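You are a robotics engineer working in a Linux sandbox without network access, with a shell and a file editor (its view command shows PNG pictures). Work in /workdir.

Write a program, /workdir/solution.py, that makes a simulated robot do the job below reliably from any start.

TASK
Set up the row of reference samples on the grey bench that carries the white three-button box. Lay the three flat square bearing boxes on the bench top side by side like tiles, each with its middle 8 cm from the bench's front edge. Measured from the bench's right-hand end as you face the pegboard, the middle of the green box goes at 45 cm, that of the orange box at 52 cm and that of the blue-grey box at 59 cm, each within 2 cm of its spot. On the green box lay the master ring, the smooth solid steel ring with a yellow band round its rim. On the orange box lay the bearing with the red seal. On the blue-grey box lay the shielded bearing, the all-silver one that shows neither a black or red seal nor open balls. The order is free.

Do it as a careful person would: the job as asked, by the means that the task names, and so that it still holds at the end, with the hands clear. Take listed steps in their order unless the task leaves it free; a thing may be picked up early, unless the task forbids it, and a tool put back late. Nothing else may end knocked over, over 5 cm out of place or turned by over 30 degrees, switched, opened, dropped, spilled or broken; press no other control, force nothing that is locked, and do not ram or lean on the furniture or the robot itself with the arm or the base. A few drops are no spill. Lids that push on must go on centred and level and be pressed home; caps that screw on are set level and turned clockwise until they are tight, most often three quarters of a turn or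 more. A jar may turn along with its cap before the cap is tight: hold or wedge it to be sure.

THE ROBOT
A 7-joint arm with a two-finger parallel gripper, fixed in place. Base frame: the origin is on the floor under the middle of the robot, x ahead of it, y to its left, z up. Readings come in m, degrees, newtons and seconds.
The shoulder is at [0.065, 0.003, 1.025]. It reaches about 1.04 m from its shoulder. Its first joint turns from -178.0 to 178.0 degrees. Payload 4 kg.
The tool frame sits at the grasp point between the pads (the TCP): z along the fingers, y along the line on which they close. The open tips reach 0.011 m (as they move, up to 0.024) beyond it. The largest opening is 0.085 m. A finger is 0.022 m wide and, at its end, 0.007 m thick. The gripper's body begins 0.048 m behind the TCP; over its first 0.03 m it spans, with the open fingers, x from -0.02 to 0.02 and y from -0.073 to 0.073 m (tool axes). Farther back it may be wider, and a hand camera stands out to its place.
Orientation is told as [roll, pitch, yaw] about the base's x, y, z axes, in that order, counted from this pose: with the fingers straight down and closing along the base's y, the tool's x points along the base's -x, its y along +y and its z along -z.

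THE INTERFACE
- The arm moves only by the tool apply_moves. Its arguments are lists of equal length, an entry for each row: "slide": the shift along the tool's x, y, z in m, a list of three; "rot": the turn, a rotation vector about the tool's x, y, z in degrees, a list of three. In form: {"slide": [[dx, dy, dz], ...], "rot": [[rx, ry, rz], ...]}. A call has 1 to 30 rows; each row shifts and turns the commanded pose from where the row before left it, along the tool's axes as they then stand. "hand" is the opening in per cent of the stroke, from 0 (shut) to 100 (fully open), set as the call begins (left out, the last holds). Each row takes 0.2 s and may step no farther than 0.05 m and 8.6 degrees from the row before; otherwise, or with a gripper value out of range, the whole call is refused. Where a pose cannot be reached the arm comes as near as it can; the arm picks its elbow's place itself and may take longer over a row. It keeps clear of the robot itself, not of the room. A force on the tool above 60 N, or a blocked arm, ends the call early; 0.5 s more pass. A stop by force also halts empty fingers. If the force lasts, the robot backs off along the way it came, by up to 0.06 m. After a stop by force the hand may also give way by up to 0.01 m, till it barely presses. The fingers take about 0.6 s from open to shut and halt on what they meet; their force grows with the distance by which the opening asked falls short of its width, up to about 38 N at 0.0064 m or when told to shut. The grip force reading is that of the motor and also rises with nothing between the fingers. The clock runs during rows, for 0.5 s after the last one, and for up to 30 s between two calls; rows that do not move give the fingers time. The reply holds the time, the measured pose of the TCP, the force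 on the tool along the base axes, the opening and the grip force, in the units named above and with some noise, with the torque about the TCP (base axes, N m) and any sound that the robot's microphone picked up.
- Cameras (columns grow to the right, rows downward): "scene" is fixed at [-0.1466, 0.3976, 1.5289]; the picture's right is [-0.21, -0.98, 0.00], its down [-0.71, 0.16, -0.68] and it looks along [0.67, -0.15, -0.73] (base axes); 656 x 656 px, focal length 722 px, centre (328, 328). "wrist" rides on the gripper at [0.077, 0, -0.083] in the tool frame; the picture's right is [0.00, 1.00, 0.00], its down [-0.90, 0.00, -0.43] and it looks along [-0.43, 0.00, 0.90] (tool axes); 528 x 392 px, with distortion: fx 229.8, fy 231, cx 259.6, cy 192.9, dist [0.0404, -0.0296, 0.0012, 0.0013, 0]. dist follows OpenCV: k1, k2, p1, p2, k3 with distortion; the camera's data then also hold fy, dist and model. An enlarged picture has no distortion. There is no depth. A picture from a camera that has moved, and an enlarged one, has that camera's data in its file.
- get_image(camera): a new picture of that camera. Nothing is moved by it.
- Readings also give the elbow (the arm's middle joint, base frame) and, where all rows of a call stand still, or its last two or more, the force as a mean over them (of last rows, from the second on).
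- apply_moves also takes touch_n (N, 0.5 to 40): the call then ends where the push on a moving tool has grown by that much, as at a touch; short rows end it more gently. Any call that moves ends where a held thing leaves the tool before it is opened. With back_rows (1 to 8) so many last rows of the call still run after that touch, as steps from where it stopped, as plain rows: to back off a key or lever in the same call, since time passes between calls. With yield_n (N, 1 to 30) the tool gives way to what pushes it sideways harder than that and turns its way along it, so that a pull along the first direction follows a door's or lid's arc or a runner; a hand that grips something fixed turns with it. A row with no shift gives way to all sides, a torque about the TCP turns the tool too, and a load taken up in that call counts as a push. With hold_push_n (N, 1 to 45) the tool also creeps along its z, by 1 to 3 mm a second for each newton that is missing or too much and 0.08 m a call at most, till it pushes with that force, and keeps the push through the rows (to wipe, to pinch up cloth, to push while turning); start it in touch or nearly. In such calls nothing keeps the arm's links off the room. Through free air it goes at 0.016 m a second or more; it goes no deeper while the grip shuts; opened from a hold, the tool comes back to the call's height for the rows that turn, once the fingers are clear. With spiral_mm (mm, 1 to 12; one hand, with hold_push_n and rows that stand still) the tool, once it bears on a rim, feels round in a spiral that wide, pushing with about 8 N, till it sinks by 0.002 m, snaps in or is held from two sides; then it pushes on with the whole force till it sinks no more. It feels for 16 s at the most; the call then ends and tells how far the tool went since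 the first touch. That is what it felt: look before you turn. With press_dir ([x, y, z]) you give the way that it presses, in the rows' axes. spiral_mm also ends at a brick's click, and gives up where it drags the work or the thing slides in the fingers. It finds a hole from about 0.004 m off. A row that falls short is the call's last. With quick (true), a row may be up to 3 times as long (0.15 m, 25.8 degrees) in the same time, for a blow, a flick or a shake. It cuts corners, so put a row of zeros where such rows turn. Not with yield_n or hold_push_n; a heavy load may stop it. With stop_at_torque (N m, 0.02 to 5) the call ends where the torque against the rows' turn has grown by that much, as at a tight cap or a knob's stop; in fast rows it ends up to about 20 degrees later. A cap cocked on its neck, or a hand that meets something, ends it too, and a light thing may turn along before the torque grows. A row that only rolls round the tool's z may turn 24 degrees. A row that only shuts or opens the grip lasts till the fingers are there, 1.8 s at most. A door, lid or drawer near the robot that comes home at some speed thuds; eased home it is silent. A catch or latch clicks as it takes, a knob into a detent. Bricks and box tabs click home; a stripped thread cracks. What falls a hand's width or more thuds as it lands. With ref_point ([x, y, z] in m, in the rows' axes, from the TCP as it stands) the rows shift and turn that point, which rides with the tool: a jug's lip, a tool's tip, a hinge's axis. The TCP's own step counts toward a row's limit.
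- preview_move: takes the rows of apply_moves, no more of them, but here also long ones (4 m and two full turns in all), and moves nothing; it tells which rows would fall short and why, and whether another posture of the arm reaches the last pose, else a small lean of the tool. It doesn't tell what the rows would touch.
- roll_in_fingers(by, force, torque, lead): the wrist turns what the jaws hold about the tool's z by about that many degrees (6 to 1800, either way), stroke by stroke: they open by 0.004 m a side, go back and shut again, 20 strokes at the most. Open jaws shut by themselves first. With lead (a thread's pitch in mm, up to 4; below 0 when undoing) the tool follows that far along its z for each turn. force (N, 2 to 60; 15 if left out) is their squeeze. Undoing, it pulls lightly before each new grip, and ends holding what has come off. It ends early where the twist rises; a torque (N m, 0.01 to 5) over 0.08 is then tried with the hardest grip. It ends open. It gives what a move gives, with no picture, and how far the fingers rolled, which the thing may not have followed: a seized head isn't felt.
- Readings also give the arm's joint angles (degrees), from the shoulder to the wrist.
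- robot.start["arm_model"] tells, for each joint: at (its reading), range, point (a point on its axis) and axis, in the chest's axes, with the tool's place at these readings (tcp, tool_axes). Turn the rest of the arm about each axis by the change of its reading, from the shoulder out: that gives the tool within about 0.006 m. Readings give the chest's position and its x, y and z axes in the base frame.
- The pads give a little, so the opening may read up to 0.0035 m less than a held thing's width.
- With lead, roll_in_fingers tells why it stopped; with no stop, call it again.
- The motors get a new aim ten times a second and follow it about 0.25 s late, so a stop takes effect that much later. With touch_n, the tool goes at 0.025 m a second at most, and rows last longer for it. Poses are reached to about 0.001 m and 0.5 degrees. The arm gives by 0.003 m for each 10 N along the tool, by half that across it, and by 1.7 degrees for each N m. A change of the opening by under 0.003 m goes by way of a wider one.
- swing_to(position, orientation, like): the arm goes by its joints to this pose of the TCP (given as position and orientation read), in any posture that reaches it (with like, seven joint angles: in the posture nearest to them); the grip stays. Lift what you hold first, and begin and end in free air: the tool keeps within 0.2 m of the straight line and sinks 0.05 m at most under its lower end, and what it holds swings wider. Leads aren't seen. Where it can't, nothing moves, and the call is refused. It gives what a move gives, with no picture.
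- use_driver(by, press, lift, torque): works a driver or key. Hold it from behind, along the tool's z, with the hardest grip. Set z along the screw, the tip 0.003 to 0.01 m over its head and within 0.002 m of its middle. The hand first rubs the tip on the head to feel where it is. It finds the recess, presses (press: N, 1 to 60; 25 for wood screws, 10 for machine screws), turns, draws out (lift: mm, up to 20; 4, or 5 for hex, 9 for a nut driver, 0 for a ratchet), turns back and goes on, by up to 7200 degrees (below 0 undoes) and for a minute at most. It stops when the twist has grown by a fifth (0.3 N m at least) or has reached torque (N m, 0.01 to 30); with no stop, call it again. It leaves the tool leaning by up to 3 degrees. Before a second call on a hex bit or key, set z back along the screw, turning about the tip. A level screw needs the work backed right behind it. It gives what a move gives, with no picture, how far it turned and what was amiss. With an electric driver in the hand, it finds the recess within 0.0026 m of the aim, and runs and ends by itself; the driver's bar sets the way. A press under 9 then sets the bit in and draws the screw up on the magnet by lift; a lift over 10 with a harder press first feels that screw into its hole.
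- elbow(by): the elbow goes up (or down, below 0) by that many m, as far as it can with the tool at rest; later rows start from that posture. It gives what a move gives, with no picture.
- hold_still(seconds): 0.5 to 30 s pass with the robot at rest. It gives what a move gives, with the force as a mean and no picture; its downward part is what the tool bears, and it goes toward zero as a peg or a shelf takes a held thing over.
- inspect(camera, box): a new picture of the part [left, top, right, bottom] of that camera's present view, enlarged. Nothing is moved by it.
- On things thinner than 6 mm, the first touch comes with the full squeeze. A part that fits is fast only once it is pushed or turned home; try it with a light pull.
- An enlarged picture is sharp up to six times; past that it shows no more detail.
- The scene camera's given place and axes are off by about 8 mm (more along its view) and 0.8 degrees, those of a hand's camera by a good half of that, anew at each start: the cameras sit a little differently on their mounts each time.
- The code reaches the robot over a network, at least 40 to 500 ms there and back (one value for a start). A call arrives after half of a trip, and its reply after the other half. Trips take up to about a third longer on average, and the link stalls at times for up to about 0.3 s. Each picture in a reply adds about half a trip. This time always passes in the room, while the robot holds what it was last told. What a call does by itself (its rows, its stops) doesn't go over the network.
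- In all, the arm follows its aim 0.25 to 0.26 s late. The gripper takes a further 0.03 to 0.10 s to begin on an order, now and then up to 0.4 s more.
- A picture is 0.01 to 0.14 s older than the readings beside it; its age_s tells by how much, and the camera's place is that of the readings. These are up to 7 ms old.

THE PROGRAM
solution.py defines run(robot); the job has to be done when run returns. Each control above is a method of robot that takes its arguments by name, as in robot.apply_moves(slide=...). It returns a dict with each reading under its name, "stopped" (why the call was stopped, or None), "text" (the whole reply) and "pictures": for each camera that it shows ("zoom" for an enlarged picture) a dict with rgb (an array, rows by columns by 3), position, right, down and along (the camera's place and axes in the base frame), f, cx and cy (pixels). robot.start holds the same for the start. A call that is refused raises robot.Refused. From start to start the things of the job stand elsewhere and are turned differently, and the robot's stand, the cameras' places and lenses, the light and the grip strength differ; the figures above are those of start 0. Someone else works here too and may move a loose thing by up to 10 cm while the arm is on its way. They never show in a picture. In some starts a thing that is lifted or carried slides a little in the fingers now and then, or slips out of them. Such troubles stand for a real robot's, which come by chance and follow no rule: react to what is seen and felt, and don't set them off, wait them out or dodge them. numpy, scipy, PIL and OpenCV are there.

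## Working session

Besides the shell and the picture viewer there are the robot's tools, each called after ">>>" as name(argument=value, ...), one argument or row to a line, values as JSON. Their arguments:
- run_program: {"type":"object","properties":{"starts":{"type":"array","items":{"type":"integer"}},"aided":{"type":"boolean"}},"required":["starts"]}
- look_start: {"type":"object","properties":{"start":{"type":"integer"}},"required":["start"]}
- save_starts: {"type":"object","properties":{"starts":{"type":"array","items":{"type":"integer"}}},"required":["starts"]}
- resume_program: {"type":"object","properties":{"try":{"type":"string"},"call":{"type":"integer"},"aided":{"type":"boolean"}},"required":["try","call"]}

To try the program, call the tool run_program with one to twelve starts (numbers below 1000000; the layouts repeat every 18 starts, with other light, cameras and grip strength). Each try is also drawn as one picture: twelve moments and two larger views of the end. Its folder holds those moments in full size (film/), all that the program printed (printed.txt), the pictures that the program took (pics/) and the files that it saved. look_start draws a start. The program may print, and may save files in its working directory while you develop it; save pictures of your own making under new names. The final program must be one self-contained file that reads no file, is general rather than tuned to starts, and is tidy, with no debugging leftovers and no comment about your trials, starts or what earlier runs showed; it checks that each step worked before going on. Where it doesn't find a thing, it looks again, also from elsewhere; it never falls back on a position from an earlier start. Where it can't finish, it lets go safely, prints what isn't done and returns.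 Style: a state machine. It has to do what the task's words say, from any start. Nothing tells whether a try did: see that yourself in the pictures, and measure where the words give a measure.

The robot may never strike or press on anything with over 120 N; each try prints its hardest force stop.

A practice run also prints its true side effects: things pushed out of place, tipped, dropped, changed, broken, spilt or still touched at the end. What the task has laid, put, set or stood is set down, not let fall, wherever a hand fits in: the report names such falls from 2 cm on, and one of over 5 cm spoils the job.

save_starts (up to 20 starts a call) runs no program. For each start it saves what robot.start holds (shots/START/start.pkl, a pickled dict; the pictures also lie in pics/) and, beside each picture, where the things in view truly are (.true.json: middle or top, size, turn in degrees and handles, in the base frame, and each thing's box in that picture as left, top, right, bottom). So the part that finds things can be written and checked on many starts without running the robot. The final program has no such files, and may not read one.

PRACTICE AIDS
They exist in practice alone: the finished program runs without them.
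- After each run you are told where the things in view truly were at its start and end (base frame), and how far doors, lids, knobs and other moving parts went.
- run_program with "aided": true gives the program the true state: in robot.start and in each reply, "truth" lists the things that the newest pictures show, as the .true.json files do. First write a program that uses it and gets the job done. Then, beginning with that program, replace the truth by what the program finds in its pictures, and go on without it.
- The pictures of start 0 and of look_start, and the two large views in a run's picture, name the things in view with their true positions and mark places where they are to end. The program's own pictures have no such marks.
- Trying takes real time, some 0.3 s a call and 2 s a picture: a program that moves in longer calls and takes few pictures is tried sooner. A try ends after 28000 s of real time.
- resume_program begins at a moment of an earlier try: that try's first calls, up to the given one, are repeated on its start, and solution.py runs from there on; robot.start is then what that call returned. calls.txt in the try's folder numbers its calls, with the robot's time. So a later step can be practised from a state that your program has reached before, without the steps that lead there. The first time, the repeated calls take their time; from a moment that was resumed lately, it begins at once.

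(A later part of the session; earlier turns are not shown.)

```bash
cd /workdir && cat src/a_head.py src/b_camera.py src/c_boxes.py
```

```text
"""Lays three bearing boxes in a row on the bench and puts its sample on each of them.

The hand's camera is calibrated first, then the bench's edges and the things are measured with
it. A state machine moves one thing at a time, looks before each grasp and after each release,
and plans anew from what it sees. Lengths are in metres; angles are in radians unless named.
"""
import itertools
from collections import Counter, defaultdict
from dataclasses import dataclass, replace

import cv2
import numpy as np
from scipy import ndimage
from scipy.optimize import least_squares
from scipy.spatial.transform import Rotation

# The job: each box's distance from the right-hand end, and the sample that goes on it.
FROM_END = {"green": 0.45, "orange": 0.52, "blue-grey": 0.59}
FROM_FRONT, JOINT = 0.08, 0.005
BOX_UNDER = {"master": "green", "red": "orange", "shielded": "blue-grey"}
ORDER = (*FROM_END, *BOX_UNDER)

# The things: width and height.
BOXES = {"green": (0.068, 0.022), "orange": (0.068, 0.022), "blue-grey": (0.058, 0.021)}
BOX_HEIGHT = 0.022
RING_RADIUS, RING_HEIGHT = 0.031, 0.016

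# How well a picture has to match a box or a ring.
BOX_QUALITY, RING_QUALITY = 0.62, 0.075
# A thing that slopes by more than this leans on another.
LEANING = np.radians(11)

# The hand.
STROKE, FINGER_WIDTH, HOVER, MOST_STEPS = 0.085, 0.022, 0.075, 500
UP, LEVEL = np.array([0.0, 0.0, 1.0]), (0.0, 0.0, 0.0)
ROUND = np.exp(2j * np.pi * np.arange(72) / 72)
FINGERS_DOWN = np.diag([-1.0, 1.0, -1.0])


def tip_reach(opening):
    """How far the finger tips stand out beyond the TCP at an opening."""
    return float(np.interp(opening, [0.0, 0.030, 0.052, 0.059, 0.0685, 0.0766, STROKE],
                           [0.0239, 0.0236, 0.0205, 0.0192, 0.0166, 0.0143, 0.011]))


def heading(angle):
    return np.array([np.cos(angle), np.sin(angle), 0.0])


def turned(vectors, rotation):
    """Vectors turned by a rotation vector."""
    return Rotation.from_rotvec(rotation).apply(vectors)


def wrap(angle, period=2 * np.pi):
    return (angle + period / 2) % period - period / 2


def at_height(point, z):
    return np.array([point[0], point[1], z])


def apart(a, b):
    """The level distance between two points."""
    return float(np.hypot(a[0] - b[0], a[1] - b[1]))


def corners(xs, ys, zs):
    return np.array(list(itertools.product(xs, ys, zs)))


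# ------------------------------------------------------------------------------------ cameras

@dataclass
class Grid:
    """A raster seen from above: columns run along `angle`, rows a quarter turn left of it.

    It is level, or turned out of the level by the rotation vector `tilt`.
    """
    centre: np.ndarray
    half: float
    step: float
    angle: float = 0.0
    tilt: tuple = LEVEL

    def __post_init__(self):
        self.middle = int(round(self.half / self.step))
        self.axes = turned([heading(self.angle), heading(self.angle + np.pi / 2)], self.tilt)

    def point(self, column, row):
        return self.centre + (np.stack([column, row], -1) - self.middle) * self.step @ self.axes

    def points(self):
        index = np.arange(2 * self.middle + 1)
        return self.point(*np.meshgrid(index, index))

    def cell(self, points):
        """The columns and rows of points."""
        return [(points - self.centre) @ axis / self.step + self.middle for axis in self.axes]


class View:
    """A picture with its camera. `mount` holds the camera's shift and turn off its given place."""

    def __init__(self, picture, mount=None, tool=None):
        self.rgb = np.ascontiguousarray(picture["rgb"], np.float32)
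        self.given_axes = np.array([picture[k] for k in ("right", "down", "along")], float)
        self.given_place = np.array(picture["position"], float)
        self.focal = np.array([picture["f"], picture.get("fy") or picture["f"]], float)
        self.centre = np.array([picture["cx"], picture["cy"]], float) - 0.5
        self.distortion = picture.get("dist")
        self.mount = np.zeros(6) if mount is None else mount
        self.tool = tool

    def pose(self, mount=None):
        mount = self.mount if mount is None else mount
        return (self.given_place + mount[:3] @ self.given_axes,
                Rotation.from_rotvec(mount[3:]).as_matrix() @ self.given_axes)

    @property
    def place(self):
        return self.pose()[0]

    def project(self, points, distorted=True):
        """Pixels of points; far outside the picture for those that the lens does not take in."""
        place, axes = self.pose()
        local = (points - place) @ axes.T
        depth = np.maximum(local[..., 2], 1e-3)
        x, y = local[..., 0] / depth, local[..., 1] / depth
        if distorted and self.distortion is not None:
            k1, k2, p1, p2, k3 = self.distortion
            r2 = x * x + y * y
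            gain = np.where(r2 < 2.5, 1 + r2 * (k1 + r2 * (k2 + r2 * k3)), 100.0)
            x, y = (x * gain + 2 * p1 * x * y + p2 * (r2 + 2 * x * x),
                    y * gain + 2 * p2 * x * y + p1 * (r2 + 2 * y * y))
        return np.clip(np.stack([x, y], -1) * self.focal + self.centre, -3e4, 3e4)

    def sample(self, points, step):
        """The colours at a 2-D array of points `step` apart, and which of them are in view."""
        pixels = self.project(points).astype(np.float32)
        middle = points[points.shape[0] // 2, points.shape[1] // 2]
        stride = step * self.focal[0] / np.linalg.norm(middle - self.place)
        rgb = cv2.GaussianBlur(self.rgb, (0, 0), 0.4 * stride) if stride > 1.3 else self.rgb
        colours = cv2.remap(rgb, pixels, None, cv2.INTER_CUBIC, borderMode=cv2.BORDER_REPLICATE)
        return colours, cv2.remap(self._clear_of_hand(), pixels, None, cv2.INTER_NEAREST) > 0

    def plan(self, grid):
        """The picture as seen from straight above on a grid."""
        return self.sample(grid.points(), grid.step)

    def slide_to(self, point, z):
        """The point at height z on the line of sight through `point`."""
        place = self.place
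        return place + (point - place) * (z - place[2]) / (point[..., 2:] - place[2])

    def _clear_of_hand(self):
        clear = np.ones(self.rgb.shape[:2], np.uint8)
        if self.tool is None:
            return clear
        position, axes, opening = self.tool
        inner, tip = opening / 2, tip_reach(opening)
        finger = corners((-0.012, 0.013), (inner - 0.001, inner + 0.012), (tip - 0.04, tip + 0.002))
        knuckle = np.vstack([corners((-0.02, 0.021), (inner - 0.002, inner + 0.03), (tip - 0.04,)),
                             corners((-0.02, 0.021), (0.002, 0.08), (-0.085,))])
        palm = corners((-0.02, 0.021), (-0.03, 0.03), (-0.085, -0.05))
        for part, side in itertools.product((finger, knuckle, palm), (1, -1)):
            pixels = self.project(position + (part * [1, side, 1]) @ axes.T, distorted=False)
            cv2.fillConvexPoly(clear, cv2.convexHull(pixels.astype(np.int32)), 0)
        return clear


def grey(rgb):
    return rgb.mean(axis=-1)


def match_features(views, grid):
    """For pairs of views, the points on the grid at which they show the same features."""
    sift, found, pairs = cv2.SIFT_create(contrastThreshold=0.015), [], []
    for view in views:
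        rgb, seen = view.plan(grid)
        inside = cv2.erode(seen.astype(np.uint8), np.ones((9, 9), np.uint8))
        spots, words = sift.detectAndCompute(np.clip(grey(rgb), 0, 255).astype(np.uint8), inside)
        pixels = np.array([spot.pt for spot in spots]).reshape(-1, 2) - 0.25
        found.append((grid.point(*pixels.T), words))
    for i, j in itertools.combinations(range(len(views)), 2):
        (first, first_words), (second, second_words) = found[i], found[j]
        if min(len(first), len(second)) < 2:
            continue
        matches = cv2.BFMatcher().knnMatch(first_words, second_words, k=2)
        index = np.array([(a.queryIdx, a.trainIdx) for a, b in matches
                          if a.distance < 0.75 * b.distance], int).reshape(-1, 2)
        first, second = first[index[:, 0]], second[index[:, 1]]
        near = np.linalg.norm(first - second, axis=1) < 0.05
        pairs.append((views[i], first[near], views[j], second[near]))
    return pairs


def cross_rays(place_a, rays_a, place_b, rays_b):
    """Where pairs of rays pass closest, and the angle by which they miss each other."""
    normal = np.cross(rays_a, rays_b)
    square = np.maximum((normal * normal).sum(-1), 1e-12)
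    base = place_b - place_a
    way_a = rays_a * ((np.cross(base, rays_b) * normal).sum(-1) / square)[..., None]
    way_b = rays_b * ((np.cross(base, rays_a) * normal).sum(-1) / square)[..., None]
    distance = np.hypot(np.linalg.norm(way_a, axis=-1), np.linalg.norm(way_b, axis=-1))
    return ((place_a + way_a + place_b + way_b) / 2,
            normal @ base / np.sqrt(square) / np.maximum(distance, 0.05))


def calibrate_mount(views, grid):
    """The mount that makes the views' lines of sight meet, and the number of features that do.

    Views with the fingers straight down tell nothing of the camera's height, so that is kept.
    """
    def sights(view, points):
        place, axes = view.pose()
        return (points - place) @ axes.T

    pairs = [(a, sights(a, p), b, sights(b, q)) for a, p, b, q in match_features(views, grid)]
    spread = np.array([0.006, 0.006, 0.012, 0.01, 0.01, 0.01])
    upward = views[0].given_axes @ UP

    def misses(mount):
        angles = [np.zeros(0)]
        for a, rays_a, b, rays_b in pairs:
            (place_a, axes_a), (place_b, axes_b) = a.pose(mount), b.pose(mount)
            angles.append(cross_rays(place_a, rays_a @ axes_a, place_b, rays_b @ axes_b)[1])
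        return np.concatenate(angles)

    def residuals(mount, scale):
        ratio = misses(mount) / scale
        return np.concatenate([np.sign(ratio) * np.sqrt(np.log1p(ratio ** 2)), mount / spread,
                               [mount[:3] @ upward / 0.0002]])

    mount = np.zeros(6)
    for scale in (0.02, 0.004, 0.0012):
        mount = least_squares(residuals, mount, x_scale=spread, args=(scale,)).x
    return mount, int((np.abs(misses(mount)) < 0.0015).sum())


# -------------------------------------------------------------------------------------- boxes

@dataclass
class Sighting:
    """A box or ring as it was seen: the middle of its top, its turn, and its tilt if it leans.

    `quality` tells how surely it is such a thing, `match` how closely the fit met its edges.
    """
    name: str
    top: np.ndarray
    angle: float = 0.0
    tilt: tuple = LEVEL
    quality: float = 1.0
    match: float = 0.0

    @property
    def is_box(self):
        return self.name in BOXES

    @property
    def is_sure(self):
        return self.quality > (BOX_QUALITY if self.is_box else RING_QUALITY)

    @property
    def width(self):
        return BOXES[self.name][0] if self.is_box else 2 * RING_RADIUS

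    @property
    def height(self):
        return BOXES[self.name][1] if self.is_box else RING_HEIGHT

    @property
    def slope(self):
        return float(np.linalg.norm(self.tilt))

    @property
    def leans(self):
        return self.slope > LEANING

    @property
    def middle(self):
        return self.top - turned(UP, self.tilt) * self.height / 2

    @property
    def base(self):
        return self.top[2] - self.height * np.cos(self.slope) - self.width / 2 * np.sin(self.slope)

    @property
    def crest(self):
        return self.top[2] + self.width / 2 * np.sin(self.slope)

    def outside(self, points):
        """How far points lie outside its outline, seen from above."""
        x, y = (np.abs((points - self.middle) @ heading(self.angle + turn)) for turn in (0, np.pi / 2))
        return (np.maximum(x, y) if self.is_box else np.hypot(x, y)) - self.width / 2

    def outline(self):
        """Points along the lower edge of its sides."""
        rim = ROUND / np.maximum(np.abs(ROUND.real), np.abs(ROUND.imag)) if self.is_box else ROUND
        underside = Grid(2 * self.middle - self.top, 0, self.width / 2, self.angle, self.tilt)
        return underside.point(rim.real, rim.imag)

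    def gap_to(self, other):
        if apart(self.top, other.top) < 0.02:
            return -self.width
        return min(self.outside(other.outline()).min(), other.outside(self.outline()).min())


# The print on a box's top, in shares of its width: half width, from, to, whiteness.
BOX_PRINT = ((0.5, -0.5, 0.5, 0.2), (0.4, 0.27, 0.39, 0.55), (0.5, -0.43, 0.17, 1.0),
             (0.37, 0.02, 0.09, 0.65), (0.28, -0.215, -0.03, 0.45), (0.34, -0.335, -0.27, 0.85),
             (0.14, -0.5, -0.37, 0.75))
# The edges of its white label, as pairs of ends.
LABEL_EDGES = np.array([[(-0.45, 0.17), (0, 0.17)], [(0, 0.17), (0.45, 0.17)],
                        [(-0.45, -0.43), (-0.18, -0.43)], [(0.18, -0.43), (0.45, -0.43)],
                        [(-0.5, -0.39), (-0.5, -0.13)], [(-0.5, -0.13), (-0.5, 0.13)],
                        [(0.5, -0.39), (0.5, -0.13)], [(0.5, -0.13), (0.5, 0.13)]])
# The tint of its band: red against green, and blue against both.
BAND_TINTS = {"green": (-0.25, 0.05), "orange": (0.38, -0.44), "blue-grey": (-0.03, 0.07)}


def box_template(width, step):
    half = int(round(0.5 * width / step)) + 1
    fine = (np.arange(4 * (2 * half + 1)) + 0.5) / 4 - half - 0.5
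    x, y = np.meshgrid(fine * step / width, fine * step / width)
    image = np.full(x.shape, 0.5, np.float32)
    for side, low, high, whiteness in BOX_PRINT:
        image[(np.abs(x) < side) & (y > low) & (y < high)] = whiteness
    image = cv2.resize(image, None, fx=0.25, fy=0.25, interpolation=cv2.INTER_AREA)
    return cv2.GaussianBlur(image, (0, 0), 0.6)


def print_match(image, template):
    """How well each place of an image matches both a box's whole top and the text on its label."""
    size = len(template)
    low, high, side = int(round(0.15 * size)), int(round(0.61 * size)), int(round(0.1 * size))
    whole = cv2.matchTemplate(image, template, cv2.TM_CCOEFF_NORMED)
    text = cv2.matchTemplate(image, template[low:high, side:size - side], cv2.TM_CCOEFF_NORMED)
    return np.minimum(whole, text[low:low + whole.shape[0], side:side + whole.shape[1]])


def peaks(score, distance, least, most=12):
    """The highest local maxima of a raster, as (row, column)."""
    crest = (score >= ndimage.maximum_filter(score, 2 * int(distance) + 1)) & (score > least)
    return sorted(zip(*np.nonzero(crest)), key=lambda cell: -score[cell])[:most]


def box_candidates(view, centre, half):
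    """Places at the height of `centre` that look like the top of a large or a small box."""
    step, found = 0.0025, []
    templates = {name: box_template(BOXES[name][0], step) for name in ("green", "blue-grey")}
    grid = Grid(centre, half + 0.04, step)
    rgb, seen = view.plan(grid)
    white = rgb.min(axis=-1)
    white = np.where(seen, white, np.median(white)).astype(np.float32)
    for angle in np.radians(np.arange(0, 360, 10)):
        aligned = replace(grid, angle=angle)
        columns, rows = grid.cell(aligned.points())
        image = cv2.remap(white, columns.astype(np.float32), rows.astype(np.float32),
                          cv2.INTER_LINEAR, borderMode=cv2.BORDER_REPLICATE)
        for name, template in templates.items():
            score, rim = print_match(image, template), len(template) // 2
            found += [Sighting(name, aligned.point(column + rim, row + rim), angle, quality=score[row, column])
                      for row, column in peaks(score, 8, 0.45)]
    best = []
    for candidate in sorted(found, key=lambda candidate: -candidate.quality):
        if all(apart(candidate.top, other.top) > 0.035 for other in best):
            best.append(candidate)
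    return best[:6]


def climb(score, start, steps, rounds):
    """Pattern search for a maximum of `score`; the steps halve from round to round."""
    best, steps = np.array(start, float), np.array(steps, float)
    moves = np.array(list(itertools.product((0, -1, 1), repeat=len(best))))
    for _ in range(rounds):
        for _ in range(8):
            trials = best + moves * steps
            choice = int(np.argmax(score(trials)))
            best = trials[choice]
            if choice == 0:
                break
        steps /= 2
    return best


def colours_at(image, grid, x, y):
    """The colours of a grid's image at offsets from its centre, along its own axes."""
    shape = (len(x), -1)
    columns, rows = ((v / grid.step + grid.middle).reshape(shape).astype(np.float32) for v in (x, y))
    found = cv2.remap(image, columns, rows, cv2.INTER_LINEAR, borderMode=cv2.BORDER_REPLICATE)
    return found.reshape(x.shape + image.shape[2:])


def top_from_scale(view, point, scale):
    """The true place of a face that appears `scale` times its size when taken to be at `point`."""
    return view.place + (point - view.place) / scale


def fit_box(view, guess):
    """Fits the edges of the label near a guess, and reads the box's colour."""
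    grid = Grid(guess.top, 0.055, 0.0005, guess.angle, guess.tilt)
    rgb, _ = view.plan(grid)
    share = np.linspace(0, 1, 7)[:, None]
    spots = guess.width * (LABEL_EDGES[:, None, 0] * (1 - share) + LABEL_EDGES[:, None, 1] * share)
    spots = spots[..., 0] + 1j * spots[..., 1]
    inward = np.array([-1j, -1j, 1j, 1j, 1, 1, -1, -1])[:, None]

    def placed(fits, points):
        x, y, turn, scale = fits.T[..., None, None]
        return x + 1j * y + points * scale * np.exp(1j * turn)

    def contrast(fits, gap):
        inner, outer = (placed(fits, spots + side * gap * inward) for side in (1, -1))
        step = colours_at(image, grid, inner.real, inner.imag) - colours_at(image, grid, outer.real, outer.imag)
        step = step.mean(axis=2)
        size = np.linalg.norm(step, axis=-1) * np.where(step.sum(axis=-1) > 0, 1.0, 0.3)
        return np.sqrt(size + 10).sum(axis=1) * (np.abs(fits[:, 3] - 1) < 0.25)

    fit = (0, 0, 0, 1)
    for gap, steps, rounds in ((0.002, (0.0015, 0.0015, 0.05, 0.04), 2), (0.0006, (0.0005, 0.0005, 0.016, 0.012), 3)):
        image = cv2.GaussianBlur(rgb, (0, 0), 0.7 * gap / grid.step)
        fit = climb(lambda fits: contrast(fits, gap), fit, steps, rounds)
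    point = grid.point(*(fit[:2] / grid.step + grid.middle))
    return read_box(view, point, guess.angle + fit[2], guess.tilt, guess.width * fit[3])


def read_box(view, point, angle, tilt, size):
    """The sighting of a box whose top appears `size` wide at `point`."""
    rgb, seen = view.plan(Grid(point, size * 16 / 30, size / 30, angle, tilt))
    whiteness = cv2.GaussianBlur(rgb.min(axis=-1), (0, 0), 0.5)
    match = float(print_match(whiteness, box_template(size, size / 30))[0, 0] * seen.mean())
    white = np.percentile(rgb[5:20, 3:-3], 80, axis=(0, 1))
    red, green, blue = np.median(rgb[[23, 29], 3:-3], axis=(0, 1)) / np.maximum(white, 1)
    tint = np.array([red - green, blue - (red + green) / 2])
    miss, name = min((np.hypot(*(tint - own)) / np.hypot(*own), name) for name, own in BAND_TINTS.items())
    top = top_from_scale(view, point, size / BOXES[name][0])
    return Sighting(name, top, angle, tilt, match if miss < 0.7 else 0.0, match)


def find_boxes(view, centre, half):
    """The boxes in a view, with their tops near the height of `centre`."""
    sightings = [fit_box(view, candidate) for candidate in box_candidates(view, centre, half)]
    return [sighting for sighting in sightings if sighting.is_sure]
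```

```bash
cd /workdir && cat src/d_rings.py src/e_bench.py src/f_room.py src/g_arm.py
```

```text
# -------------------------------------------------------------------------------------- rings

# Circles on a bearing's face, and how much an edge on each speaks for a fit: the bore, the two
# sides of the seal and the rim have one, the flat bands between them have none.
FACE_CIRCLES = np.array([0.0152, 0.0178, 0.0203, 0.023, 0.0257, 0.0282, 0.0306])
FACE_WEIGHTS = np.array([1.0, -0.8, 0.6, -0.4, 0.6, -0.8, 1.0])


def slopes(rgb, blur):
    """The squared slope of the log colours, as a complex number with twice its direction."""
    image = np.log(np.maximum(cv2.GaussianBlur(rgb, (0, 0), blur), 0) + 25)
    slope = cv2.Sobel(image, cv2.CV_32F, 1, 0) / 8 + 1j * cv2.Sobel(image, cv2.CV_32F, 0, 1) / 8
    return (slope ** 2).mean(axis=-1)


def ring_candidates(view, centre, half):
    """Places at the height of `centre` with round edges about them and a hole in the middle."""
    grid = Grid(centre, half + 0.035, 0.0015)
    rgb, seen = view.plan(grid)
    edges = slopes(rgb, 0.7)
    edges = edges / (np.abs(edges) + 0.03 ** 2) * seen
    offset = Grid(np.zeros(3), 0.036, grid.step).points() @ [1, 1j, 0]

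    def roundness(inner, outer):
        band = (np.abs(offset) >= inner) & (np.abs(offset) <= outer)
        kernel = band * np.exp(2j * np.angle(offset)) / band.sum()
        return sum(cv2.filter2D(part(edges).astype(np.float32), -1, part(kernel).astype(np.float32))
                   for part in (np.real, np.imag))

    score = 0.4 * roundness(0.0135, 0.017) + 0.2 * roundness(0.019, 0.027) + 0.4 * roundness(0.029, 0.0325)
    return [Sighting("other", grid.point(column, row), quality=score[row, column])
            for row, column in peaks(score, 22, 0.3, most=8)]


def fit_ring(view, guess, leeway=0.01):
    """Fits the circles of a ring's face near a guess, and reads which ring it is."""
    grid = Grid(guess.top, 0.04 + leeway, 0.0005, 0.0, guess.tilt)
    rgb, seen = view.plan(grid)
    edges = slopes(rgb, 1.0)
    edges = edges / (np.abs(edges) + 0.04 ** 2) * seen
    sharp = np.dstack([edges.real, edges.imag]).astype(np.float32)

    def roundness(fits, image=sharp):
        x, y, scale = fits.T[..., None, None]
        spots = x + 1j * y + scale * FACE_CIRCLES[:, None] * ROUND
        radial = ((colours_at(image, grid, spots.real, spots.imag) @ [1, -1j]) * ROUND ** 2).real
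        return radial.mean(axis=2) @ FACE_WEIGHTS * (np.abs(fits[:, 2] - 1) < 0.25)

    blurred, shifts = cv2.GaussianBlur(sharp, (0, 0), 1.2), np.arange(-leeway, leeway + 0.0001, 0.00125)
    fits = []
    for scale in np.linspace(0.85, 1.15, 9):
        trials = corners(shifts, shifts, (scale,))
        fits.append(climb(roundness, trials[np.argmax(roundness(trials, blurred))], (0.0005, 0.0005, 0.012), 2))
    fit = climb(roundness, fits[np.argmax(roundness(np.array(fits)))], (0.00015, 0.00015, 0.004), 2)
    point = grid.point(*(fit[:2] / grid.step + grid.middle))
    name, quality = read_ring(view, Grid(point, 0, 0.001 * fit[2], 0.0, guess.tilt))
    return Sighting(name, top_from_scale(view, point, fit[2]), 0.0, guess.tilt, quality, roundness(fit[None])[0])


def read_ring(view, face):
    """Which ring it is and how sharp its edges are. The grid `face` counts millimetres from its axis."""
    radii = np.arange(12.5, 34.5, 0.25)
    spots = radii[:, None] * np.exp(2j * np.pi * np.arange(180) / 180)
    rgb, seen = view.sample(face.point(spots.real, spots.imag), 0.00025)
    colour = np.log(np.maximum(rgb, 0) + 10)
    edge = np.abs(np.gradient(cv2.GaussianBlur(colour, (0, 0), 1), axis=0)).max(axis=-1)
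    in_view = seen[radii < 32].all(axis=0)
    if in_view.mean() < 0.55:
        return "other", 0.0

    def band(image, inner, outer):
        return image[(radii >= inner) & (radii <= outer)][:, in_view]

    def sharpness(inner, outer):
        return np.percentile(band(edge, inner, outer).max(axis=0), 30)

    bore, rim, flat = sharpness(14, 16.3), sharpness(29.5, 31.8), sharpness(22, 24)
    grooves = min(sharpness(19.3, 21.3), sharpness(24.7, 26.7)) - flat
    inner_race, seal, outer_race = (band(colour, *span).mean(axis=0) for span in ((17, 19.2), (21.8, 24.3), (27, 29)))
    red, green, _ = np.median(seal - (inner_race + outer_race) / 2, axis=0)
    darkness = np.median(np.minimum(grey(inner_race), grey(outer_race)) - grey(seal))
    track = cv2.GaussianBlur(grey(band(colour, 21.8, 24.3)), (0, 0), 1)
    balls = np.median(np.abs(track - np.roll(track, 4, axis=1)))
    open_or_black = darkness > 0.27 or darkness > 0.15 and balls > 0.06
    name = "red" if red - green > 0.35 else "other" if open_or_black else "master" if grooves < 0.015 else "shielded"
    return name, min(bore, 2.5 * max(rim, grooves))


def fit_leaning(view, guess, level_under):
    """Fits a box or ring at the slope that suits the picture and lets it rest on `level_under(it)`."""
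    fit = fit_box if guess.is_box else fit_ring

    def merit(found):
        return found.match * (1 - 8 * min(abs(found.base - level_under(found)), 0.015))

    def best_of(start, tilts):
        return max((fit(view, replace(start, tilt=tilt)) for tilt in tilts), key=merit)

    def around(slope, count):
        return [slope * heading(angle) for angle in 2 * np.pi * np.arange(count) / count]

    level = best_of(guess, [LEVEL])
    best = best_of(guess, around(0.3, 8) + around(0.45, 12) + around(0.62, 14))
    for step in (0.12, 0.12, 0.06, 0.03):
        best = best_of(best, np.add([LEVEL] + around(step, 6), best.tilt))
    return best if best.leans and merit(best) > 1.02 * merit(level) else level


# -------------------------------------------------------------------------------------- bench

@dataclass
class Bench:
    """The bench top: a point of its front edge (at last its right-hand end) and the way back."""
    corner: np.ndarray
    back: float

    def point(self, from_end, from_front, height=0.0):
        from_end, from_front = np.asarray(from_end)[..., None], np.asarray(from_front)[..., None]
        return (self.corner + from_end * heading(self.back + np.pi / 2)
                + from_front * heading(self.back) + height * UP)

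    def from_end(self, point):
        return (point - self.corner) @ heading(self.back + np.pi / 2)

    def from_front(self, point):
        return (point - self.corner) @ heading(self.back)


def edge_points(view, grid):
    """The points of a grid at which a view shows an edge, and twice the angle of its normal."""
    rgb, seen = view.plan(grid)
    squared = slopes(rgb, 1.0)
    slope = np.sqrt(squared) * 10000
    edges = cv2.Canny(slope.real.astype(np.int16), slope.imag.astype(np.int16), 100, 200, L2gradient=True)
    rows, columns = np.nonzero((edges > 0) & ndimage.binary_erosion(seen, iterations=5))
    return grid.point(columns, rows), np.angle(squared[rows, columns]) + 2 * grid.angle


def find_front_edge(views, grid, things):
    """The longest straight edge between the robot and the things on which the views agree."""
    points, doubled = map(np.concatenate, zip(*(edge_points(view, grid) for view in views)))

    def facing(back):
        return points[np.cos(doubled - 2 * back) > np.cos(0.3)]

    lines = []
    for back in np.radians(np.arange(0, 360, 0.5)):
        nearest = min(thing @ heading(back) for thing in things) - 0.025
        if nearest > 0.15:
            votes, bins = np.histogram(facing(back) @ heading(back), np.arange(0.1, nearest, 0.002))
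            votes = np.convolve(votes, np.ones(3), "same")
            lines.append((votes.max(), back, bins[np.argmax(votes)] + 0.001))
    if not lines:
        return None
    _, back, distance = max(lines)
    for band in (0.005, 0.003, 0.002):
        near = facing(back)
        near = near[np.abs(near @ heading(back) - distance) < band]
        if len(near) * grid.step < 0.4:
            return None
        middle = near.mean(axis=0)
        normal = np.linalg.eigh(np.cov(near[:, :2].T))[1][:, 0]
        back += wrap(np.arctan2(normal[1], normal[0]) - back, np.pi)
        distance = middle @ heading(back)
    return Bench(middle, back)


def find_right_end(view, bench):
    """Where the first line across the bench's front strip lies to the right of the camera."""
    step = 0.001
    along = bench.from_end(view.place) + np.arange(0.1, -0.4, -step)
    rgb, seen = view.sample(bench.point(*np.meshgrid(along, np.arange(0.012, 0.15, step))), step)
    across = np.sqrt(np.maximum(slopes(rgb, 1.2).real, 0))
    seen = ndimage.binary_erosion(seen, iterations=4, border_value=1)
    line = np.percentile(across * seen, 35, axis=0)
    found = np.nonzero((line > 0.012) & (line >= ndimage.maximum_filter1d(line, 9)))[0]
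    return float(along[found[0]]) if len(found) else None


# ---------------------------------------------------------------------------------- obstacles

def hulls(mask, bridge):
    """Numbers the filled convex outlines of a mask's blobs; blobs `bridge` cells apart are one."""
    labels, _ = ndimage.label(ndimage.maximum_filter(mask, bridge + 1))
    labels, filled = labels * mask, np.zeros(mask.shape, np.int32)
    for label, window in enumerate(ndimage.find_objects(labels), 1):
        cells = np.argwhere(labels[window] == label) + [window[0].start, window[1].start]
        cv2.fillConvexPoly(filled, cv2.convexHull(cells[:, ::-1].astype(np.int32)), label)
    return filled


class Surroundings:
    """What else stands on the bench: the tall blue machines and the low black parts."""

    def __init__(self, bench, centre, views):
        self.bench = bench
        self.grid = Grid(at_height(centre, bench.corner[2] + 0.004), 0.55, 0.002, bench.back)
        self.points = self.grid.points()
        self.tall = self._machines(views)
        self.dark, self.looks = np.zeros((2,) + self.tall.shape)
        for view in views:
            self.note(view)

    def _machines(self, views):
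        """Where the views show a large blue body and none shows the bench, and the unseen beside it."""
        blue_seen, bench_seen, any_seen = np.zeros((3,) + self.points.shape[:2], bool)
        for view in views:
            rgb, seen = view.sample(self.points + 0.03 * UP, self.grid.step)
            rgb = cv2.GaussianBlur(rgb / np.median(rgb[seen], axis=0), (0, 0), 1.5)
            blue = ndimage.binary_opening(seen & (rgb[..., 2] > 2 * rgb[..., 0] + 0.1), np.ones((15, 15)))
            body = hulls(blue, 40) > 0
            blue_seen |= body
            any_seen |= seen
            bench_seen |= seen & ~body & (grey(rgb) > 0.35) & (rgb[..., 2] < 1.4 * rgb[..., 0])
        tall = hulls(ndimage.binary_opening(blue_seen & ~bench_seen, np.ones((9, 9))), 120) > 0
        tall = ndimage.binary_propagation(tall, mask=tall | ~any_seen & ndimage.maximum_filter(tall, 201))
        return ndimage.maximum_filter(tall, 9)

    def note(self, view):
        """Keeps, for each place, the share of the latest looks at which it was dark."""
        rgb, seen = view.plan(self.grid)
        seen &= np.linalg.norm(self.points - view.place, axis=-1) < 1.6 * (view.place[2] - self.grid.centre[2])
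        seen &= self.bench.from_front(self.points) > 0.01
        if seen.any():
            brightness = rgb.max(axis=-1)
            dark = brightness < 0.32 * np.percentile(brightness[seen], 60)
            self.looks += seen
            self.dark[seen] += (dark - self.dark)[seen] / np.minimum(self.looks[seen], 3)

    def clear(self, thing):
        """Forgets the dark places that belong to a thing."""
        self.dark[thing.outside(self.points) < 0.012] = 0.0

    def heights(self, things, ignored):
        """How high each place is built up; a black part counts as about as high as it is wide."""
        dark = (self.dark > 0.52) & ~self.tall
        outside = [thing.outside(self.points) for thing in things]
        for distance in outside:
            dark &= distance > 0.012
        parts = hulls(ndimage.binary_opening(dark, np.ones((2, 2))), 2)
        sizes = np.sqrt(np.bincount(parts.ravel()))[parts] * self.grid.step
        heights = np.where((parts > 0) & (sizes > 0.008), np.minimum(sizes, 0.065), 0.0)
        for thing, distance in zip(things, outside):
            if thing.name not in ignored:
                heights[distance < 0] = np.maximum(heights[distance < 0], thing.crest - self.bench.corner[2])
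        return np.where(self.tall, 1.0, heights)


def hand_discs(opening):
    """Level discs (x, y, z, radius) in the tool's axes that cover the hand's lower outline."""
    inner, tip = opening / 2, tip_reach(opening)
    half = [(x, inner + 0.004, tip, 0.0055) for x in (-0.007, 0, 0.007)]
    half += [(0, inner + 0.006, tip - 0.02, 0.012), (0, inner + 0.015, tip - 0.04, 0.018),
             (0, 0.055, -0.048, 0.024), (0, 0.055, -0.09, 0.024), (0, 0.02, -0.048, 0.022),
             (-0.04, 0.005, -0.09, 0.026), (0.082, 0.003, -0.07, 0.028), (0.082, 0.003, -0.1, 0.028),
             (0.06, 0.028, -0.15, 0.034), (0.06, 0.028, -0.18, 0.034)]
    half += [(0, 0, z, 0.052) for z in (-0.12, -0.18, -0.24, -0.3)]
    return np.vstack([half, np.multiply(half, [1, -1, 1, 1])])


class Clearance:
    """Tells how far the hand and its load keep from whatever rises to their own height."""
    LEVELS = np.array([0.0, 0.011, 0.0165, 0.0225, 0.03, 0.0385, 0.046, 0.055, 0.066])

    def __init__(self, surroundings, things, ignored=()):
        self.grid, self.floor = surroundings.grid, surroundings.bench.corner[2]
        heights = surroundings.heights(things, ignored)
        self.distances = self.grid.step * (np.array([
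            cv2.distanceTransform((heights <= level).astype(np.uint8), cv2.DIST_L2, 5) for level in self.LEVELS]) - 0.5)

    def at(self, points):
        columns, rows = (np.clip(np.rint(index).astype(int), 0, 2 * self.grid.middle) for index in self.grid.cell(points))
        levels = np.maximum(np.searchsorted(self.LEVELS, points[..., 2] - self.floor) - 1, 0)
        return self.distances[levels, rows, columns]

    def of(self, pose, discs, headroom=0.004):
        centres, radii = pose.position + discs[:, :3] @ pose.axes.T, discs[:, 3]
        centres[:, 2] -= headroom + radii * abs(np.sin(pose.lean))
        return float((self.at(centres) - radii).min())

    def along(self, poses, discs, headroom=0.007):
        gaps = []
        for start, end in zip(poses, poses[1:]):
            steps = max(apart(start.position, end.position) / 0.012, abs(end.facing - start.facing) / 0.12,
                        abs(end.lean - start.lean) / 0.06)
            gaps += [self.of(start.toward(end, share), discs, headroom) for share in np.linspace(0, 1, int(steps) + 2)]
        return min(gaps)


# ---------------------------------------------------------------------------------------- arm

@dataclass
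class Pose:
    """The TCP's place, the heading of the camera's side, and the fingers' lean toward that side."""
    position: np.ndarray
    facing: float
    lean: float = 0.0

    @property
    def axes(self):
        return (Rotation.from_rotvec((self.facing - np.pi) * UP).as_matrix() @ FINGERS_DOWN
                @ Rotation.from_rotvec([0, self.lean, 0]).as_matrix())

    def at(self, position):
        return Pose(np.array(position, float), self.facing, self.lean)

    def at_height(self, z):
        return self.at(at_height(self.position, z))

    def raised(self, by):
        return self.at(self.position + by * UP)

    def toward(self, other, share):
        return Pose(self.position + share * (other.position - self.position),
                    self.facing + share * (other.facing - self.facing),
                    self.lean + share * (other.lean - self.lean))


class Arm:
    """The robot's controls, in terms of poses."""
    WRIST_TURN = np.radians(155)

    def __init__(self, robot):
        self.robot, self.reading = robot, robot.start
        self.mount = np.zeros(6)
        model = robot.start["arm_model"]
        shoulder, elbow, wrist = (np.array(model["point"][joint]) for joint in (1, 3, 5))
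        self.shoulder = at_height(model["point"][0], shoulder[2]) + robot.start["chest position"]
        self.span = np.linalg.norm(elbow - shoulder) + np.linalg.norm(wrist - elbow) - 0.02
        self.hand_length = np.linalg.norm(model["tcp"] - wrist)

    @property
    def position(self):
        return np.array(self.reading["position"], float)

    @property
    def axes(self):
        return Rotation.from_euler("xyz", self.reading["orientation"], degrees=True).as_matrix() @ FINGERS_DOWN

    @property
    def width(self):
        return self.reading["width"]

    @property
    def pose(self):
        axes = self.axes
        expected = self.bearing(self.position) + np.radians(self.reading["joint angles"][6])
        facing = expected + wrap(np.arctan2(axes[1, 1], axes[0, 1]) + np.pi / 2 - expected)
        return Pose(self.position, facing, float(np.arcsin(axes[:, 2] @ heading(facing))))

    def bearing(self, point):
        return float(np.arctan2(point[1] - self.shoulder[1], point[0] - self.shoulder[0]))

    def facing_at(self, point, facing):
        """A heading, counted so that the wrist gets there from its middle position."""
        return self.bearing(point) + wrap(facing - self.bearing(point))

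    def reaches(self, pose):
        wrist = pose.position - self.hand_length * pose.axes[:, 2]
        return (np.linalg.norm(wrist - self.shoulder) < self.span and apart(wrist, self.shoulder) > 0.22
                and abs(pose.facing - self.bearing(wrist)) < self.WRIST_TURN)

    def within_reach(self, pose):
        """The pose, drawn in toward the shoulder as far as need be."""
        while not self.reaches(pose) and apart(pose.position, self.shoulder) > 0.35:
            pose = pose.at(pose.position - 0.005 * heading(self.bearing(pose.position)))
        return pose

    def move(self, goal, speed=0.2, touch=None, opening=None):
        """Goes straight to a pose; tells why it was stopped, or None."""
        start, axes = self.pose, self.axes
        turn = np.hypot(goal.facing - start.facing, goal.lean - start.lean)
        rows = max(np.linalg.norm(goal.position - start.position) / (0.2 * speed),
                   turn / np.radians(min(7.5, 50 * speed + 2)))
        pace = np.ones(int(rows) + 1)
        if touch is None and rows > 1:
            pace = np.concatenate([[0.25, 0.6], pace[1:], [0.6, 0.25], [0.0]])
        slides, turns, position = [], [], start.position
        for share in np.cumsum(pace) / pace.sum():
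            pose = start.toward(goal, share)
            slides.append((axes.T @ (pose.position - position)).tolist())
            turns.append(Rotation.from_matrix(axes.T @ pose.axes).as_rotvec(degrees=True).tolist())
            position, axes = pose.position, pose.axes
        options = {} if touch is None else {"touch_n": touch}
        if opening is not None:
            options["hand"] = float(np.clip(100 * opening / STROKE, 0, 100))
        for first in range(0, len(slides), 30):
            self.reading = self.robot.apply_moves(slide=slides[first:first + 30],
                                                  rot=turns[first:first + 30], **options)
            if self.reading["stopped"]:
                break
        return self.reading["stopped"]

    def settle(self, goal):
        """Takes out what a move has left over."""
        for _ in range(2):
            if np.linalg.norm(self.position - goal.position) > 0.0013 or abs(self.pose.facing - goal.facing) > 0.009:
                self.move(goal, speed=0.05)

    def swing(self, goal):
        """Goes to a pose by the joints, and ends with the elbow up."""
        turn = Rotation.from_matrix(goal.axes @ FINGERS_DOWN).as_euler("xyz", degrees=True)
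        bearing = self.bearing(goal.position)
        like = [np.degrees(bearing), 20, 0, 80, 0, 80, np.degrees(goal.facing - bearing)]
        self.reading = self.robot.swing_to(position=goal.position.tolist(), orientation=turn.tolist(), like=like)

    def grip(self, opening):
        still = [[0.0, 0.0, 0.0]] * 3
        self.reading = self.robot.apply_moves(slide=still, rot=still,
                                              hand=float(np.clip(100 * opening / STROKE, 0, 100)))

    def look(self):
        picture = self.robot.get_image(camera="wrist")["pictures"]["wrist"]
        return View(picture, self.mount, (self.position, self.axes, self.width))

    def look_closely(self, view, point, half):
        """An enlarged picture of what lies within `half` of a point in the present view."""
        pixels = view.project(point + corners((-half, half), (-half, half), (0,)))
        size = view.rgb.shape[1::-1]
        box = np.concatenate([np.clip(pixels.min(axis=0), 0, np.subtract(size, 40)),
                              np.clip(pixels.max(axis=0), 40, size)])
        picture = self.robot.inspect(camera="wrist", box=[int(edge) for edge in box])["pictures"]["zoom"]
        return View(picture, self.mount, view.tool)

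    def look_at_scene(self):
        return View(self.robot.get_image(camera="scene")["pictures"]["scene"])
```

```bash
cd /workdir && cat src/h_scene.py
```

```text
# -------------------------------------------------------------------------------------- scene

@dataclass
class Grasp:
    """How the fingers are to stand round a thing, and how much room they have there."""
    pose: Pose
    opening: float
    gap: float


@dataclass
class Load:
    """A held thing: its top in the tool's axes, its turn against the hand, the lean that levels it."""
    name: str
    offset: np.ndarray
    twist: float
    lean: float

    @classmethod
    def between(cls, pose, thing):
        return cls(thing.name, (thing.top - pose.position) @ pose.axes, thing.angle - pose.facing,
                   pose.lean + pose.axes[:, 1] @ np.negative(thing.tilt))

    def at(self, pose):
        return Sighting(self.name, pose.position + pose.axes @ self.offset, pose.facing + self.twist,
                        (pose.lean - self.lean) * pose.axes[:, 1])

    def discs(self, pose):
        """Discs in the tool's axes that cover the hand and the underside of the load."""
        thing = self.at(pose)
        rim = (thing.outline()[::3] - pose.position) @ pose.axes
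        points = np.vstack([rim, (rim + rim.mean(axis=0)) / 2])
        return np.vstack([hand_discs(thing.width), np.column_stack([points, np.full(len(points), 0.003)])])


class Scene:
    """What is known of the bench and the things on it, and the planning that follows from it."""

    def __init__(self, arm, bench, centre, views):
        self.arm, self.bench = arm, bench
        self.surroundings = Surroundings(bench, centre, views)
        self.hub = bench.point(bench.from_end(centre) - 0.05, 0.15)
        self.things, self.last_seen = {}, {}
        self.upset = set()  # things that fell or were bumped, and so may lean

    @property
    def floor(self):
        return self.bench.corner[2]

    # What is seen

    def look(self, wanted=(), thorough=False):
        """Takes a picture and notes what it shows; a wanted thing that it doesn't show is forgotten."""
        view = self.arm.look()
        self.surroundings.note(view)
        centre = view.slide_to(self.arm.position + 0.2 * self.arm.axes[:, 2], self.floor)
        sought = [self.things.pop(name) for name in wanted if name in self.things]
        guesses = box_candidates(view, centre + BOX_HEIGHT * UP, 0.28)
        guesses += self.likely_rings(view, centre, sought, thorough)
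        sightings = [self.measure(view, guess) for guess in guesses]
        sightings += [self.measure(view, thing) for thing in sought
                      if not any(found.is_sure and found.name == thing.name for found in sightings)]
        noted = set()
        for found in sorted(sightings, key=lambda found: -found.quality):
            if found.is_sure and found.name not in noted and self.note(view, found):
                noted.add(found.name)

    def likely_rings(self, view, centre, sought, thorough):
        """The likely rings in a view, bar the known ones; a thorough look checks the foreign ones anew."""
        def within(distance, guess, things):
            return any(apart(view.slide_to(guess.top, thing.top[2]), thing.top) < distance for thing in things)

        candidates = [guess for height in (RING_HEIGHT, RING_HEIGHT + BOX_HEIGHT)
                      for guess in ring_candidates(view, centre + height * UP, 0.28)]
        known = [thing for thing in self.things.values()
                 if thing.name in BOX_UNDER or not thing.is_box and not thorough]
        hints = [thing for thing in sought + [self.last_seen[name] for name in self.upset] if not thing.is_box]
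        likely = []
        for guess in sorted(candidates, key=lambda guess: -guess.quality):
            least = 0.36 if thorough or within(0.05, guess, hints) else 0.52
            if guess.quality > least and not within(0.03, guess, likely) and not within(0.006, guess, known):
                likely.append(guess)
        return likely[:8]

    def measure(self, view, guess):
        """Fits a guess, a ring in an enlarged picture; near an upset thing of its kind it may lean."""
        if not guess.is_box:
            view = self.arm.look_closely(view, guess.top, 0.045)
        upset = [self.last_seen[name] for name in self.upset]
        if any(thing.is_box == guess.is_box and apart(thing.top, guess.top) < 0.06 for thing in upset):
            return fit_leaning(view, guess, self.level_under)
        return (fit_box if guess.is_box else fit_ring)(view, replace(guess, tilt=LEVEL))

    def level_under(self, thing):
        """The height of the surface that a thing most likely rests on."""
        levels = [self.floor] + [other.top[2] for other in self.things.values()
                                 if other.name != thing.name and apart(other.top, thing.top) < 0.04]
        if not thing.is_box and not thing.leans:
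            levels.append(self.floor + BOX_HEIGHT)
        return min(levels, key=lambda z: abs(z - thing.base))

    def note(self, view, thing):
        """Puts a sighting on the level that it most likely rests on and enters it, unless it is absurd."""
        if not -0.015 < thing.base - self.floor < 0.05:
            return False
        if thing.name == "other":
            others = [name for name in self.last_seen if name.startswith("other")]
            same = [name for name in others if apart(self.last_seen[name].top, thing.top) < 0.03]
            thing.name = same[0] if same else f"other {len(others)}"
        level = self.level_under(thing)
        if thing.base < level + 0.007:
            thing.top = view.slide_to(thing.top, thing.top[2] + level - thing.base)
        known = self.things.get(thing.name)
        if known is None or np.linalg.norm(known.top - thing.top) > 0.005:
            for other in list(self.things.values()):
                if abs(other.middle[2] - thing.middle[2]) < 0.006 and other.gap_to(thing) < -0.012:
                    del self.things[other.name]
            self.put(thing)
        return True

    def put(self, thing):
        self.things[thing.name] = self.last_seen[thing.name] = thing
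        self.surroundings.clear(thing)

    # Where things belong

    def spot(self, name):
        """A thing as it is to lie in the end; the outer boxes keep a joint's width from the middle one."""
        if name in BOX_UNDER:
            return Sighting(name, self.things[BOX_UNDER[name]].top + RING_HEIGHT * UP)
        offset = FROM_END[name] - FROM_END["orange"]
        least = (BOXES[name][0] + BOXES["orange"][0]) / 2 + JOINT
        from_end = FROM_END["orange"] + np.sign(offset) * max(abs(offset), least)
        return Sighting(name, self.bench.point(from_end, FROM_FRONT, BOXES[name][1]), self.bench.back)

    def in_place(self, name):
        if name not in self.things or name in BOX_UNDER and not self.in_place(BOX_UNDER[name]):
            return False
        thing, spot = self.things[name], self.spot(name)
        askew = thing.leans or thing.is_box and abs(wrap(thing.angle - spot.angle, np.pi / 2)) > np.radians(5)
        return apart(thing.top, spot.top) < 0.008 and abs(thing.base - spot.base) < 0.005 and not askew

    def in_the_way(self, target, margin=0.002):
        """The names of the things that take up some of a target's room."""
        return [name for name, thing in self.things.items() if name != target.name
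                and thing.crest > target.base + 0.004 and thing.gap_to(target) < margin]

    def lying_on(self, name):
        below = self.things[name]
        return [other.name for other in self.things.values() if other.middle[2] > below.middle[2] + 0.005
                and other.gap_to(below) < (0.003 if other.leans else -0.004)]

    def crowding(self, name):
        """The job's unfinished things that leave the fingers no room at a thing and can be moved."""
        def has_room(name):
            grasp = self.best_grasp(name)
            return grasp is not None and grasp.gap > 0.001

        thing = self.things[name]
        near = [other for other in ORDER if other != name and other in self.things and not self.in_place(other)
                and self.things[other].gap_to(thing) < 0.025 and not self.lying_on(other)]
        return [] if not near or has_room(name) else [other for other in near if has_room(other)]

    def blockers(self, name):
        """What has to be moved before a thing can be laid on its spot; the uppermost first."""
        names = self.lying_on(name) + self.crowding(name)
        if self.free_spot(name) is None:
            names += self.in_the_way(self.spot(name), 0.003)
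        names += [upper for lower in names for upper in self.lying_on(lower)]
        return [other for other in names if not self.lying_on(other)]

    def free_spot(self, name):
        """A thing's spot, shifted a little along the row if a neighbour needs that; None if it is taken."""
        spot = self.spot(name)
        for shift in (0, 0.002, -0.002, 0.004, -0.004):
            target = Sighting(name, spot.top + shift * heading(self.bench.back + np.pi / 2), spot.angle)
            if not self.in_the_way(target, 0.003):
                return target
        return None

    def places(self, step, depth):
        """Points all over the bench top, from the row back to a depth."""
        return self.bench.point(*np.meshgrid(np.arange(0.2, 0.9, step), np.arange(FROM_FRONT, depth, step))).reshape(-1, 3)

    def parking(self, name, near):
        """A roomy place outside the row at which a thing can wait."""
        places = self.places(0.01, 0.26)
        room = self.clearance(ignored=[name]).at(places)
        for box in BOXES:
            room = np.minimum(room, self.spot(box).outside(places))
        distance = np.linalg.norm(places[:, :2] - near[:2], axis=1)
        place = places[np.argmax(np.minimum(room, 0.085) - 0.05 * distance)]
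        return Sighting(name, place + Sighting(name, place).height * UP, self.bench.back)

    # How the hand gets there

    def clearance(self, ignored=(), above=None):
        """The free room, without the ignored things and those that end below a height."""
        things = list(self.things.values())
        low = [thing.name for thing in things if above is not None and thing.crest < above + 0.003]
        return Clearance(self.surroundings, things, list(ignored) + low)

    def grasp_poses(self, thing):
        """Poses that take a thing, with their awkwardness; one that leans is taken across its slope."""
        if thing.is_box or thing.leans:
            first = thing.angle if thing.is_box else np.arctan2(thing.tilt[1], thing.tilt[0])
            facings = first + np.radians(np.arange(0, 360, 90))
        else:
            facings = self.bench.back + np.radians(np.arange(0, 360, 15))
        shifts = (0, 0.012, -0.012, 0.024, -0.024) if thing.is_box and not thing.leans else (0,)
        for facing, lean, shift in itertools.product(facings, np.radians(np.arange(-30, 31, 10)), shifts):
            point = thing.middle + shift * heading(facing)
            pose = Pose(point, self.arm.facing_at(point, facing), lean)
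            most = max(abs(lean), abs(Load.between(pose, thing).lean))
            if most < np.radians(31) and abs(heading(facing) @ thing.tilt) < 0.8 * thing.slope + 0.02:
                depth = (thing.height / 2 - 0.002 - FINGER_WIDTH / 2 * np.sin(most)) / np.cos(most)
                yield (pose.at(point - (tip_reach(thing.width) - depth) * pose.axes[:, 2]),
                       0.012 * most + 0.6 * abs(shift))

    def best_grasp(self, name, failed=()):
        """The roomiest and least awkward grasp, unlike the facings that failed; or None."""
        thing, arm = self.things[name], self.arm
        clearance, now = self.clearance([name], above=thing.base), arm.pose
        options = []
        for (pose, awkwardness), play in itertools.product(self.grasp_poses(thing), (0.018, 0.01)):
            opening, above = min(thing.width + play, STROKE), pose.raised(HOVER)
            gap_above = clearance.of(above, hand_discs(STROKE))
            if not arm.reaches(above) or gap_above < 0:
                continue
            gap = min(clearance.of(pose, hand_discs(width)) for width in (opening, thing.width))
            off_row = abs(wrap(pose.facing - self.bench.back - np.pi / 2, np.pi))
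            tried = sum(np.interp(abs(wrap(pose.facing - other, np.pi)), (0, 0.3), (1, 0)) for other in failed)
            merit = (min(gap, 0.012) + 0.5 * min(gap, 0.003) + min(gap_above, 0.005) + 0.3 * play - awkwardness
                     - 0.001 * off_row - 0.0007 * abs(pose.facing - now.facing) - 0.01 * tried)
            options.append((merit, Grasp(pose, opening, gap)))
        return max(options, key=lambda option: option[0])[1] if options else None

    def way_out(self, load):
        """The level shift that draws a load from under a machine's edge; None if it lies free."""
        clearance, rim = self.clearance(), load.at(self.arm.pose).outline()
        if clearance.at(rim + 0.2 * UP).min() > 0.004:
            return None
        shifts = [0.035 * heading(angle) for angle in np.radians(np.arange(0, 360, 15))]
        return max(shifts, key=lambda shift: np.sqrt(clearance.at(rim + shift).clip(0, 0.03)).mean())

    def release_pose(self, load, target):
        """The pose that lays the load on its target, with the fingers before and behind it."""
        now, clearance = self.arm.pose, self.clearance(above=target.base)
        options = []
        for side in (1, -1):
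            facing = self.bench.back + side * np.pi / 2
            if load.name in BOXES:
                facing += wrap(target.angle - load.twist - facing, np.pi / 2)
            pose = Pose(target.top, self.arm.facing_at(target.top, facing), load.lean)
            pose = pose.at(target.top - pose.axes @ load.offset)
            gap = clearance.of(pose, hand_discs(STROKE))
            options.append((self.arm.reaches(pose), min(gap, 0.004) - 0.0005 * abs(pose.facing - now.facing), pose))
        return max(options, key=lambda option: option[:2])[2]

    def routes(self, start, goal):
        """Ways between two poses: straight, or drawing back toward the open bench to turn there."""
        def drawn_back(pose, share):
            return pose.at(pose.position + share * (at_height(self.hub, pose.position[2]) - pose.position))

        shares = sorted(itertools.product((0, 0.3, 0.6, 1), repeat=2), key=sum)
        return [[start] + [drawn_back(start, a)] * (a > 0) + [drawn_back(goal, b)] * (b > 0) + [goal]
                for a, b in shares]

    def empty_route(self, goal):
        """The first roomy way to a pose, above all low things."""
        start, clearance, discs = self.arm.pose, self.clearance(), hand_discs(STROKE)
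        start = start.at_height(max(start.position[2], self.floor + 0.095))
        room = min(0.025, clearance.of(start, discs) - 0.002, clearance.of(goal, discs) - 0.002)
        return max(self.routes(start, goal), key=lambda route: min(clearance.along(route, discs), room))

    def detours(self, start, goal, load, clearance):
        """Ways between two poses by one more point; first those that take the load over bare bench."""
        ends = [at_height(load.at(pose).top, self.floor) for pose in (start, goal)]
        turns = np.vstack([np.mean(ends, axis=0), self.places(0.02, 0.36)])
        lengths = np.array([np.linalg.norm(turns - end, axis=1) for end in ends])
        shares = np.linspace(0, 1, 25)[:, None, None]
        radius = 0.53 * load.at(start).width
        covered = np.array([(clearance.at(end + shares * (turns - end)) < radius).mean(axis=0) for end in ends])
        routes = []
        for index in np.argsort((lengths * (covered + 0.15)).sum(axis=0))[:6]:
            pose = start.toward(goal, lengths[0, index] / (lengths[:, index].sum() + 1e-6))
            pose = pose.at(at_height(pose.position + turns[index] - load.at(pose).top, start.position[2]))
            if self.arm.reaches(pose):
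                routes.append([start, pose, goal] if index else [start, goal])
        return routes

    def loaded_route(self, load, goal):
        """A way to above a pose, over as little as may be and no higher than the load needs."""
        start, clearance = self.arm.pose, self.clearance()
        discs, below = load.discs(start), start.position[2] - load.at(start).base
        room = min([0.006] + [clearance.of(pose.at_height(self.floor + 0.2), discs) - 0.002 for pose in (start, goal)])
        least = max(load.at(goal).base - self.floor + 0.012, 0.018)
        routes = self.detours(start, goal, load, clearance) + self.routes(start, goal)
        for lifts in (np.arange(least, 0.0485, 0.002), *np.arange(max(least, 0.05), 0.11, 0.01)[:, None]):
            for route, lift in itertools.product(routes, lifts):
                route = [pose.at_height(self.floor + lift + below) for pose in route]
                if clearance.along(route, discs) >= room:
                    return route
        return route

    def vantage(self, point, facing, height):
        """A pose to look from, drawn toward the open bench until it is within reach and roomy."""
        clearance, discs = self.clearance(), hand_discs(STROKE)
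        for share in np.linspace(0, 1, 21):
            position = at_height(point + share * (self.hub - point), self.floor + height)
            pose = Pose(position, self.arm.facing_at(position, self.bench.back + facing))
            if self.arm.reaches(pose) and clearance.of(pose, discs) > 0.025:
                break
        return pose

    def follow(self, route, speed, opening=None):
        """Rises to a route and follows it, by touch where it passes close to a machine."""
        clearance, arm = self.clearance(), self.arm
        for pose in route:
            now = arm.pose
            if np.linalg.norm(pose.position - now.position) < 0.001 and abs(pose.facing - now.facing) < 0.01:
                continue
            aloft = [end.at_height(self.floor + 0.2) for end in (now, pose)]
            tight = apart(now.position, pose.position) > 0.002 and clearance.along(aloft, hand_discs(STROKE)) < 0.015
            stopped = arm.move(pose, speed, touch=10 if tight else None, opening=opening if pose is not route[0] else None)
            if stopped:
                return stopped
        return None
```

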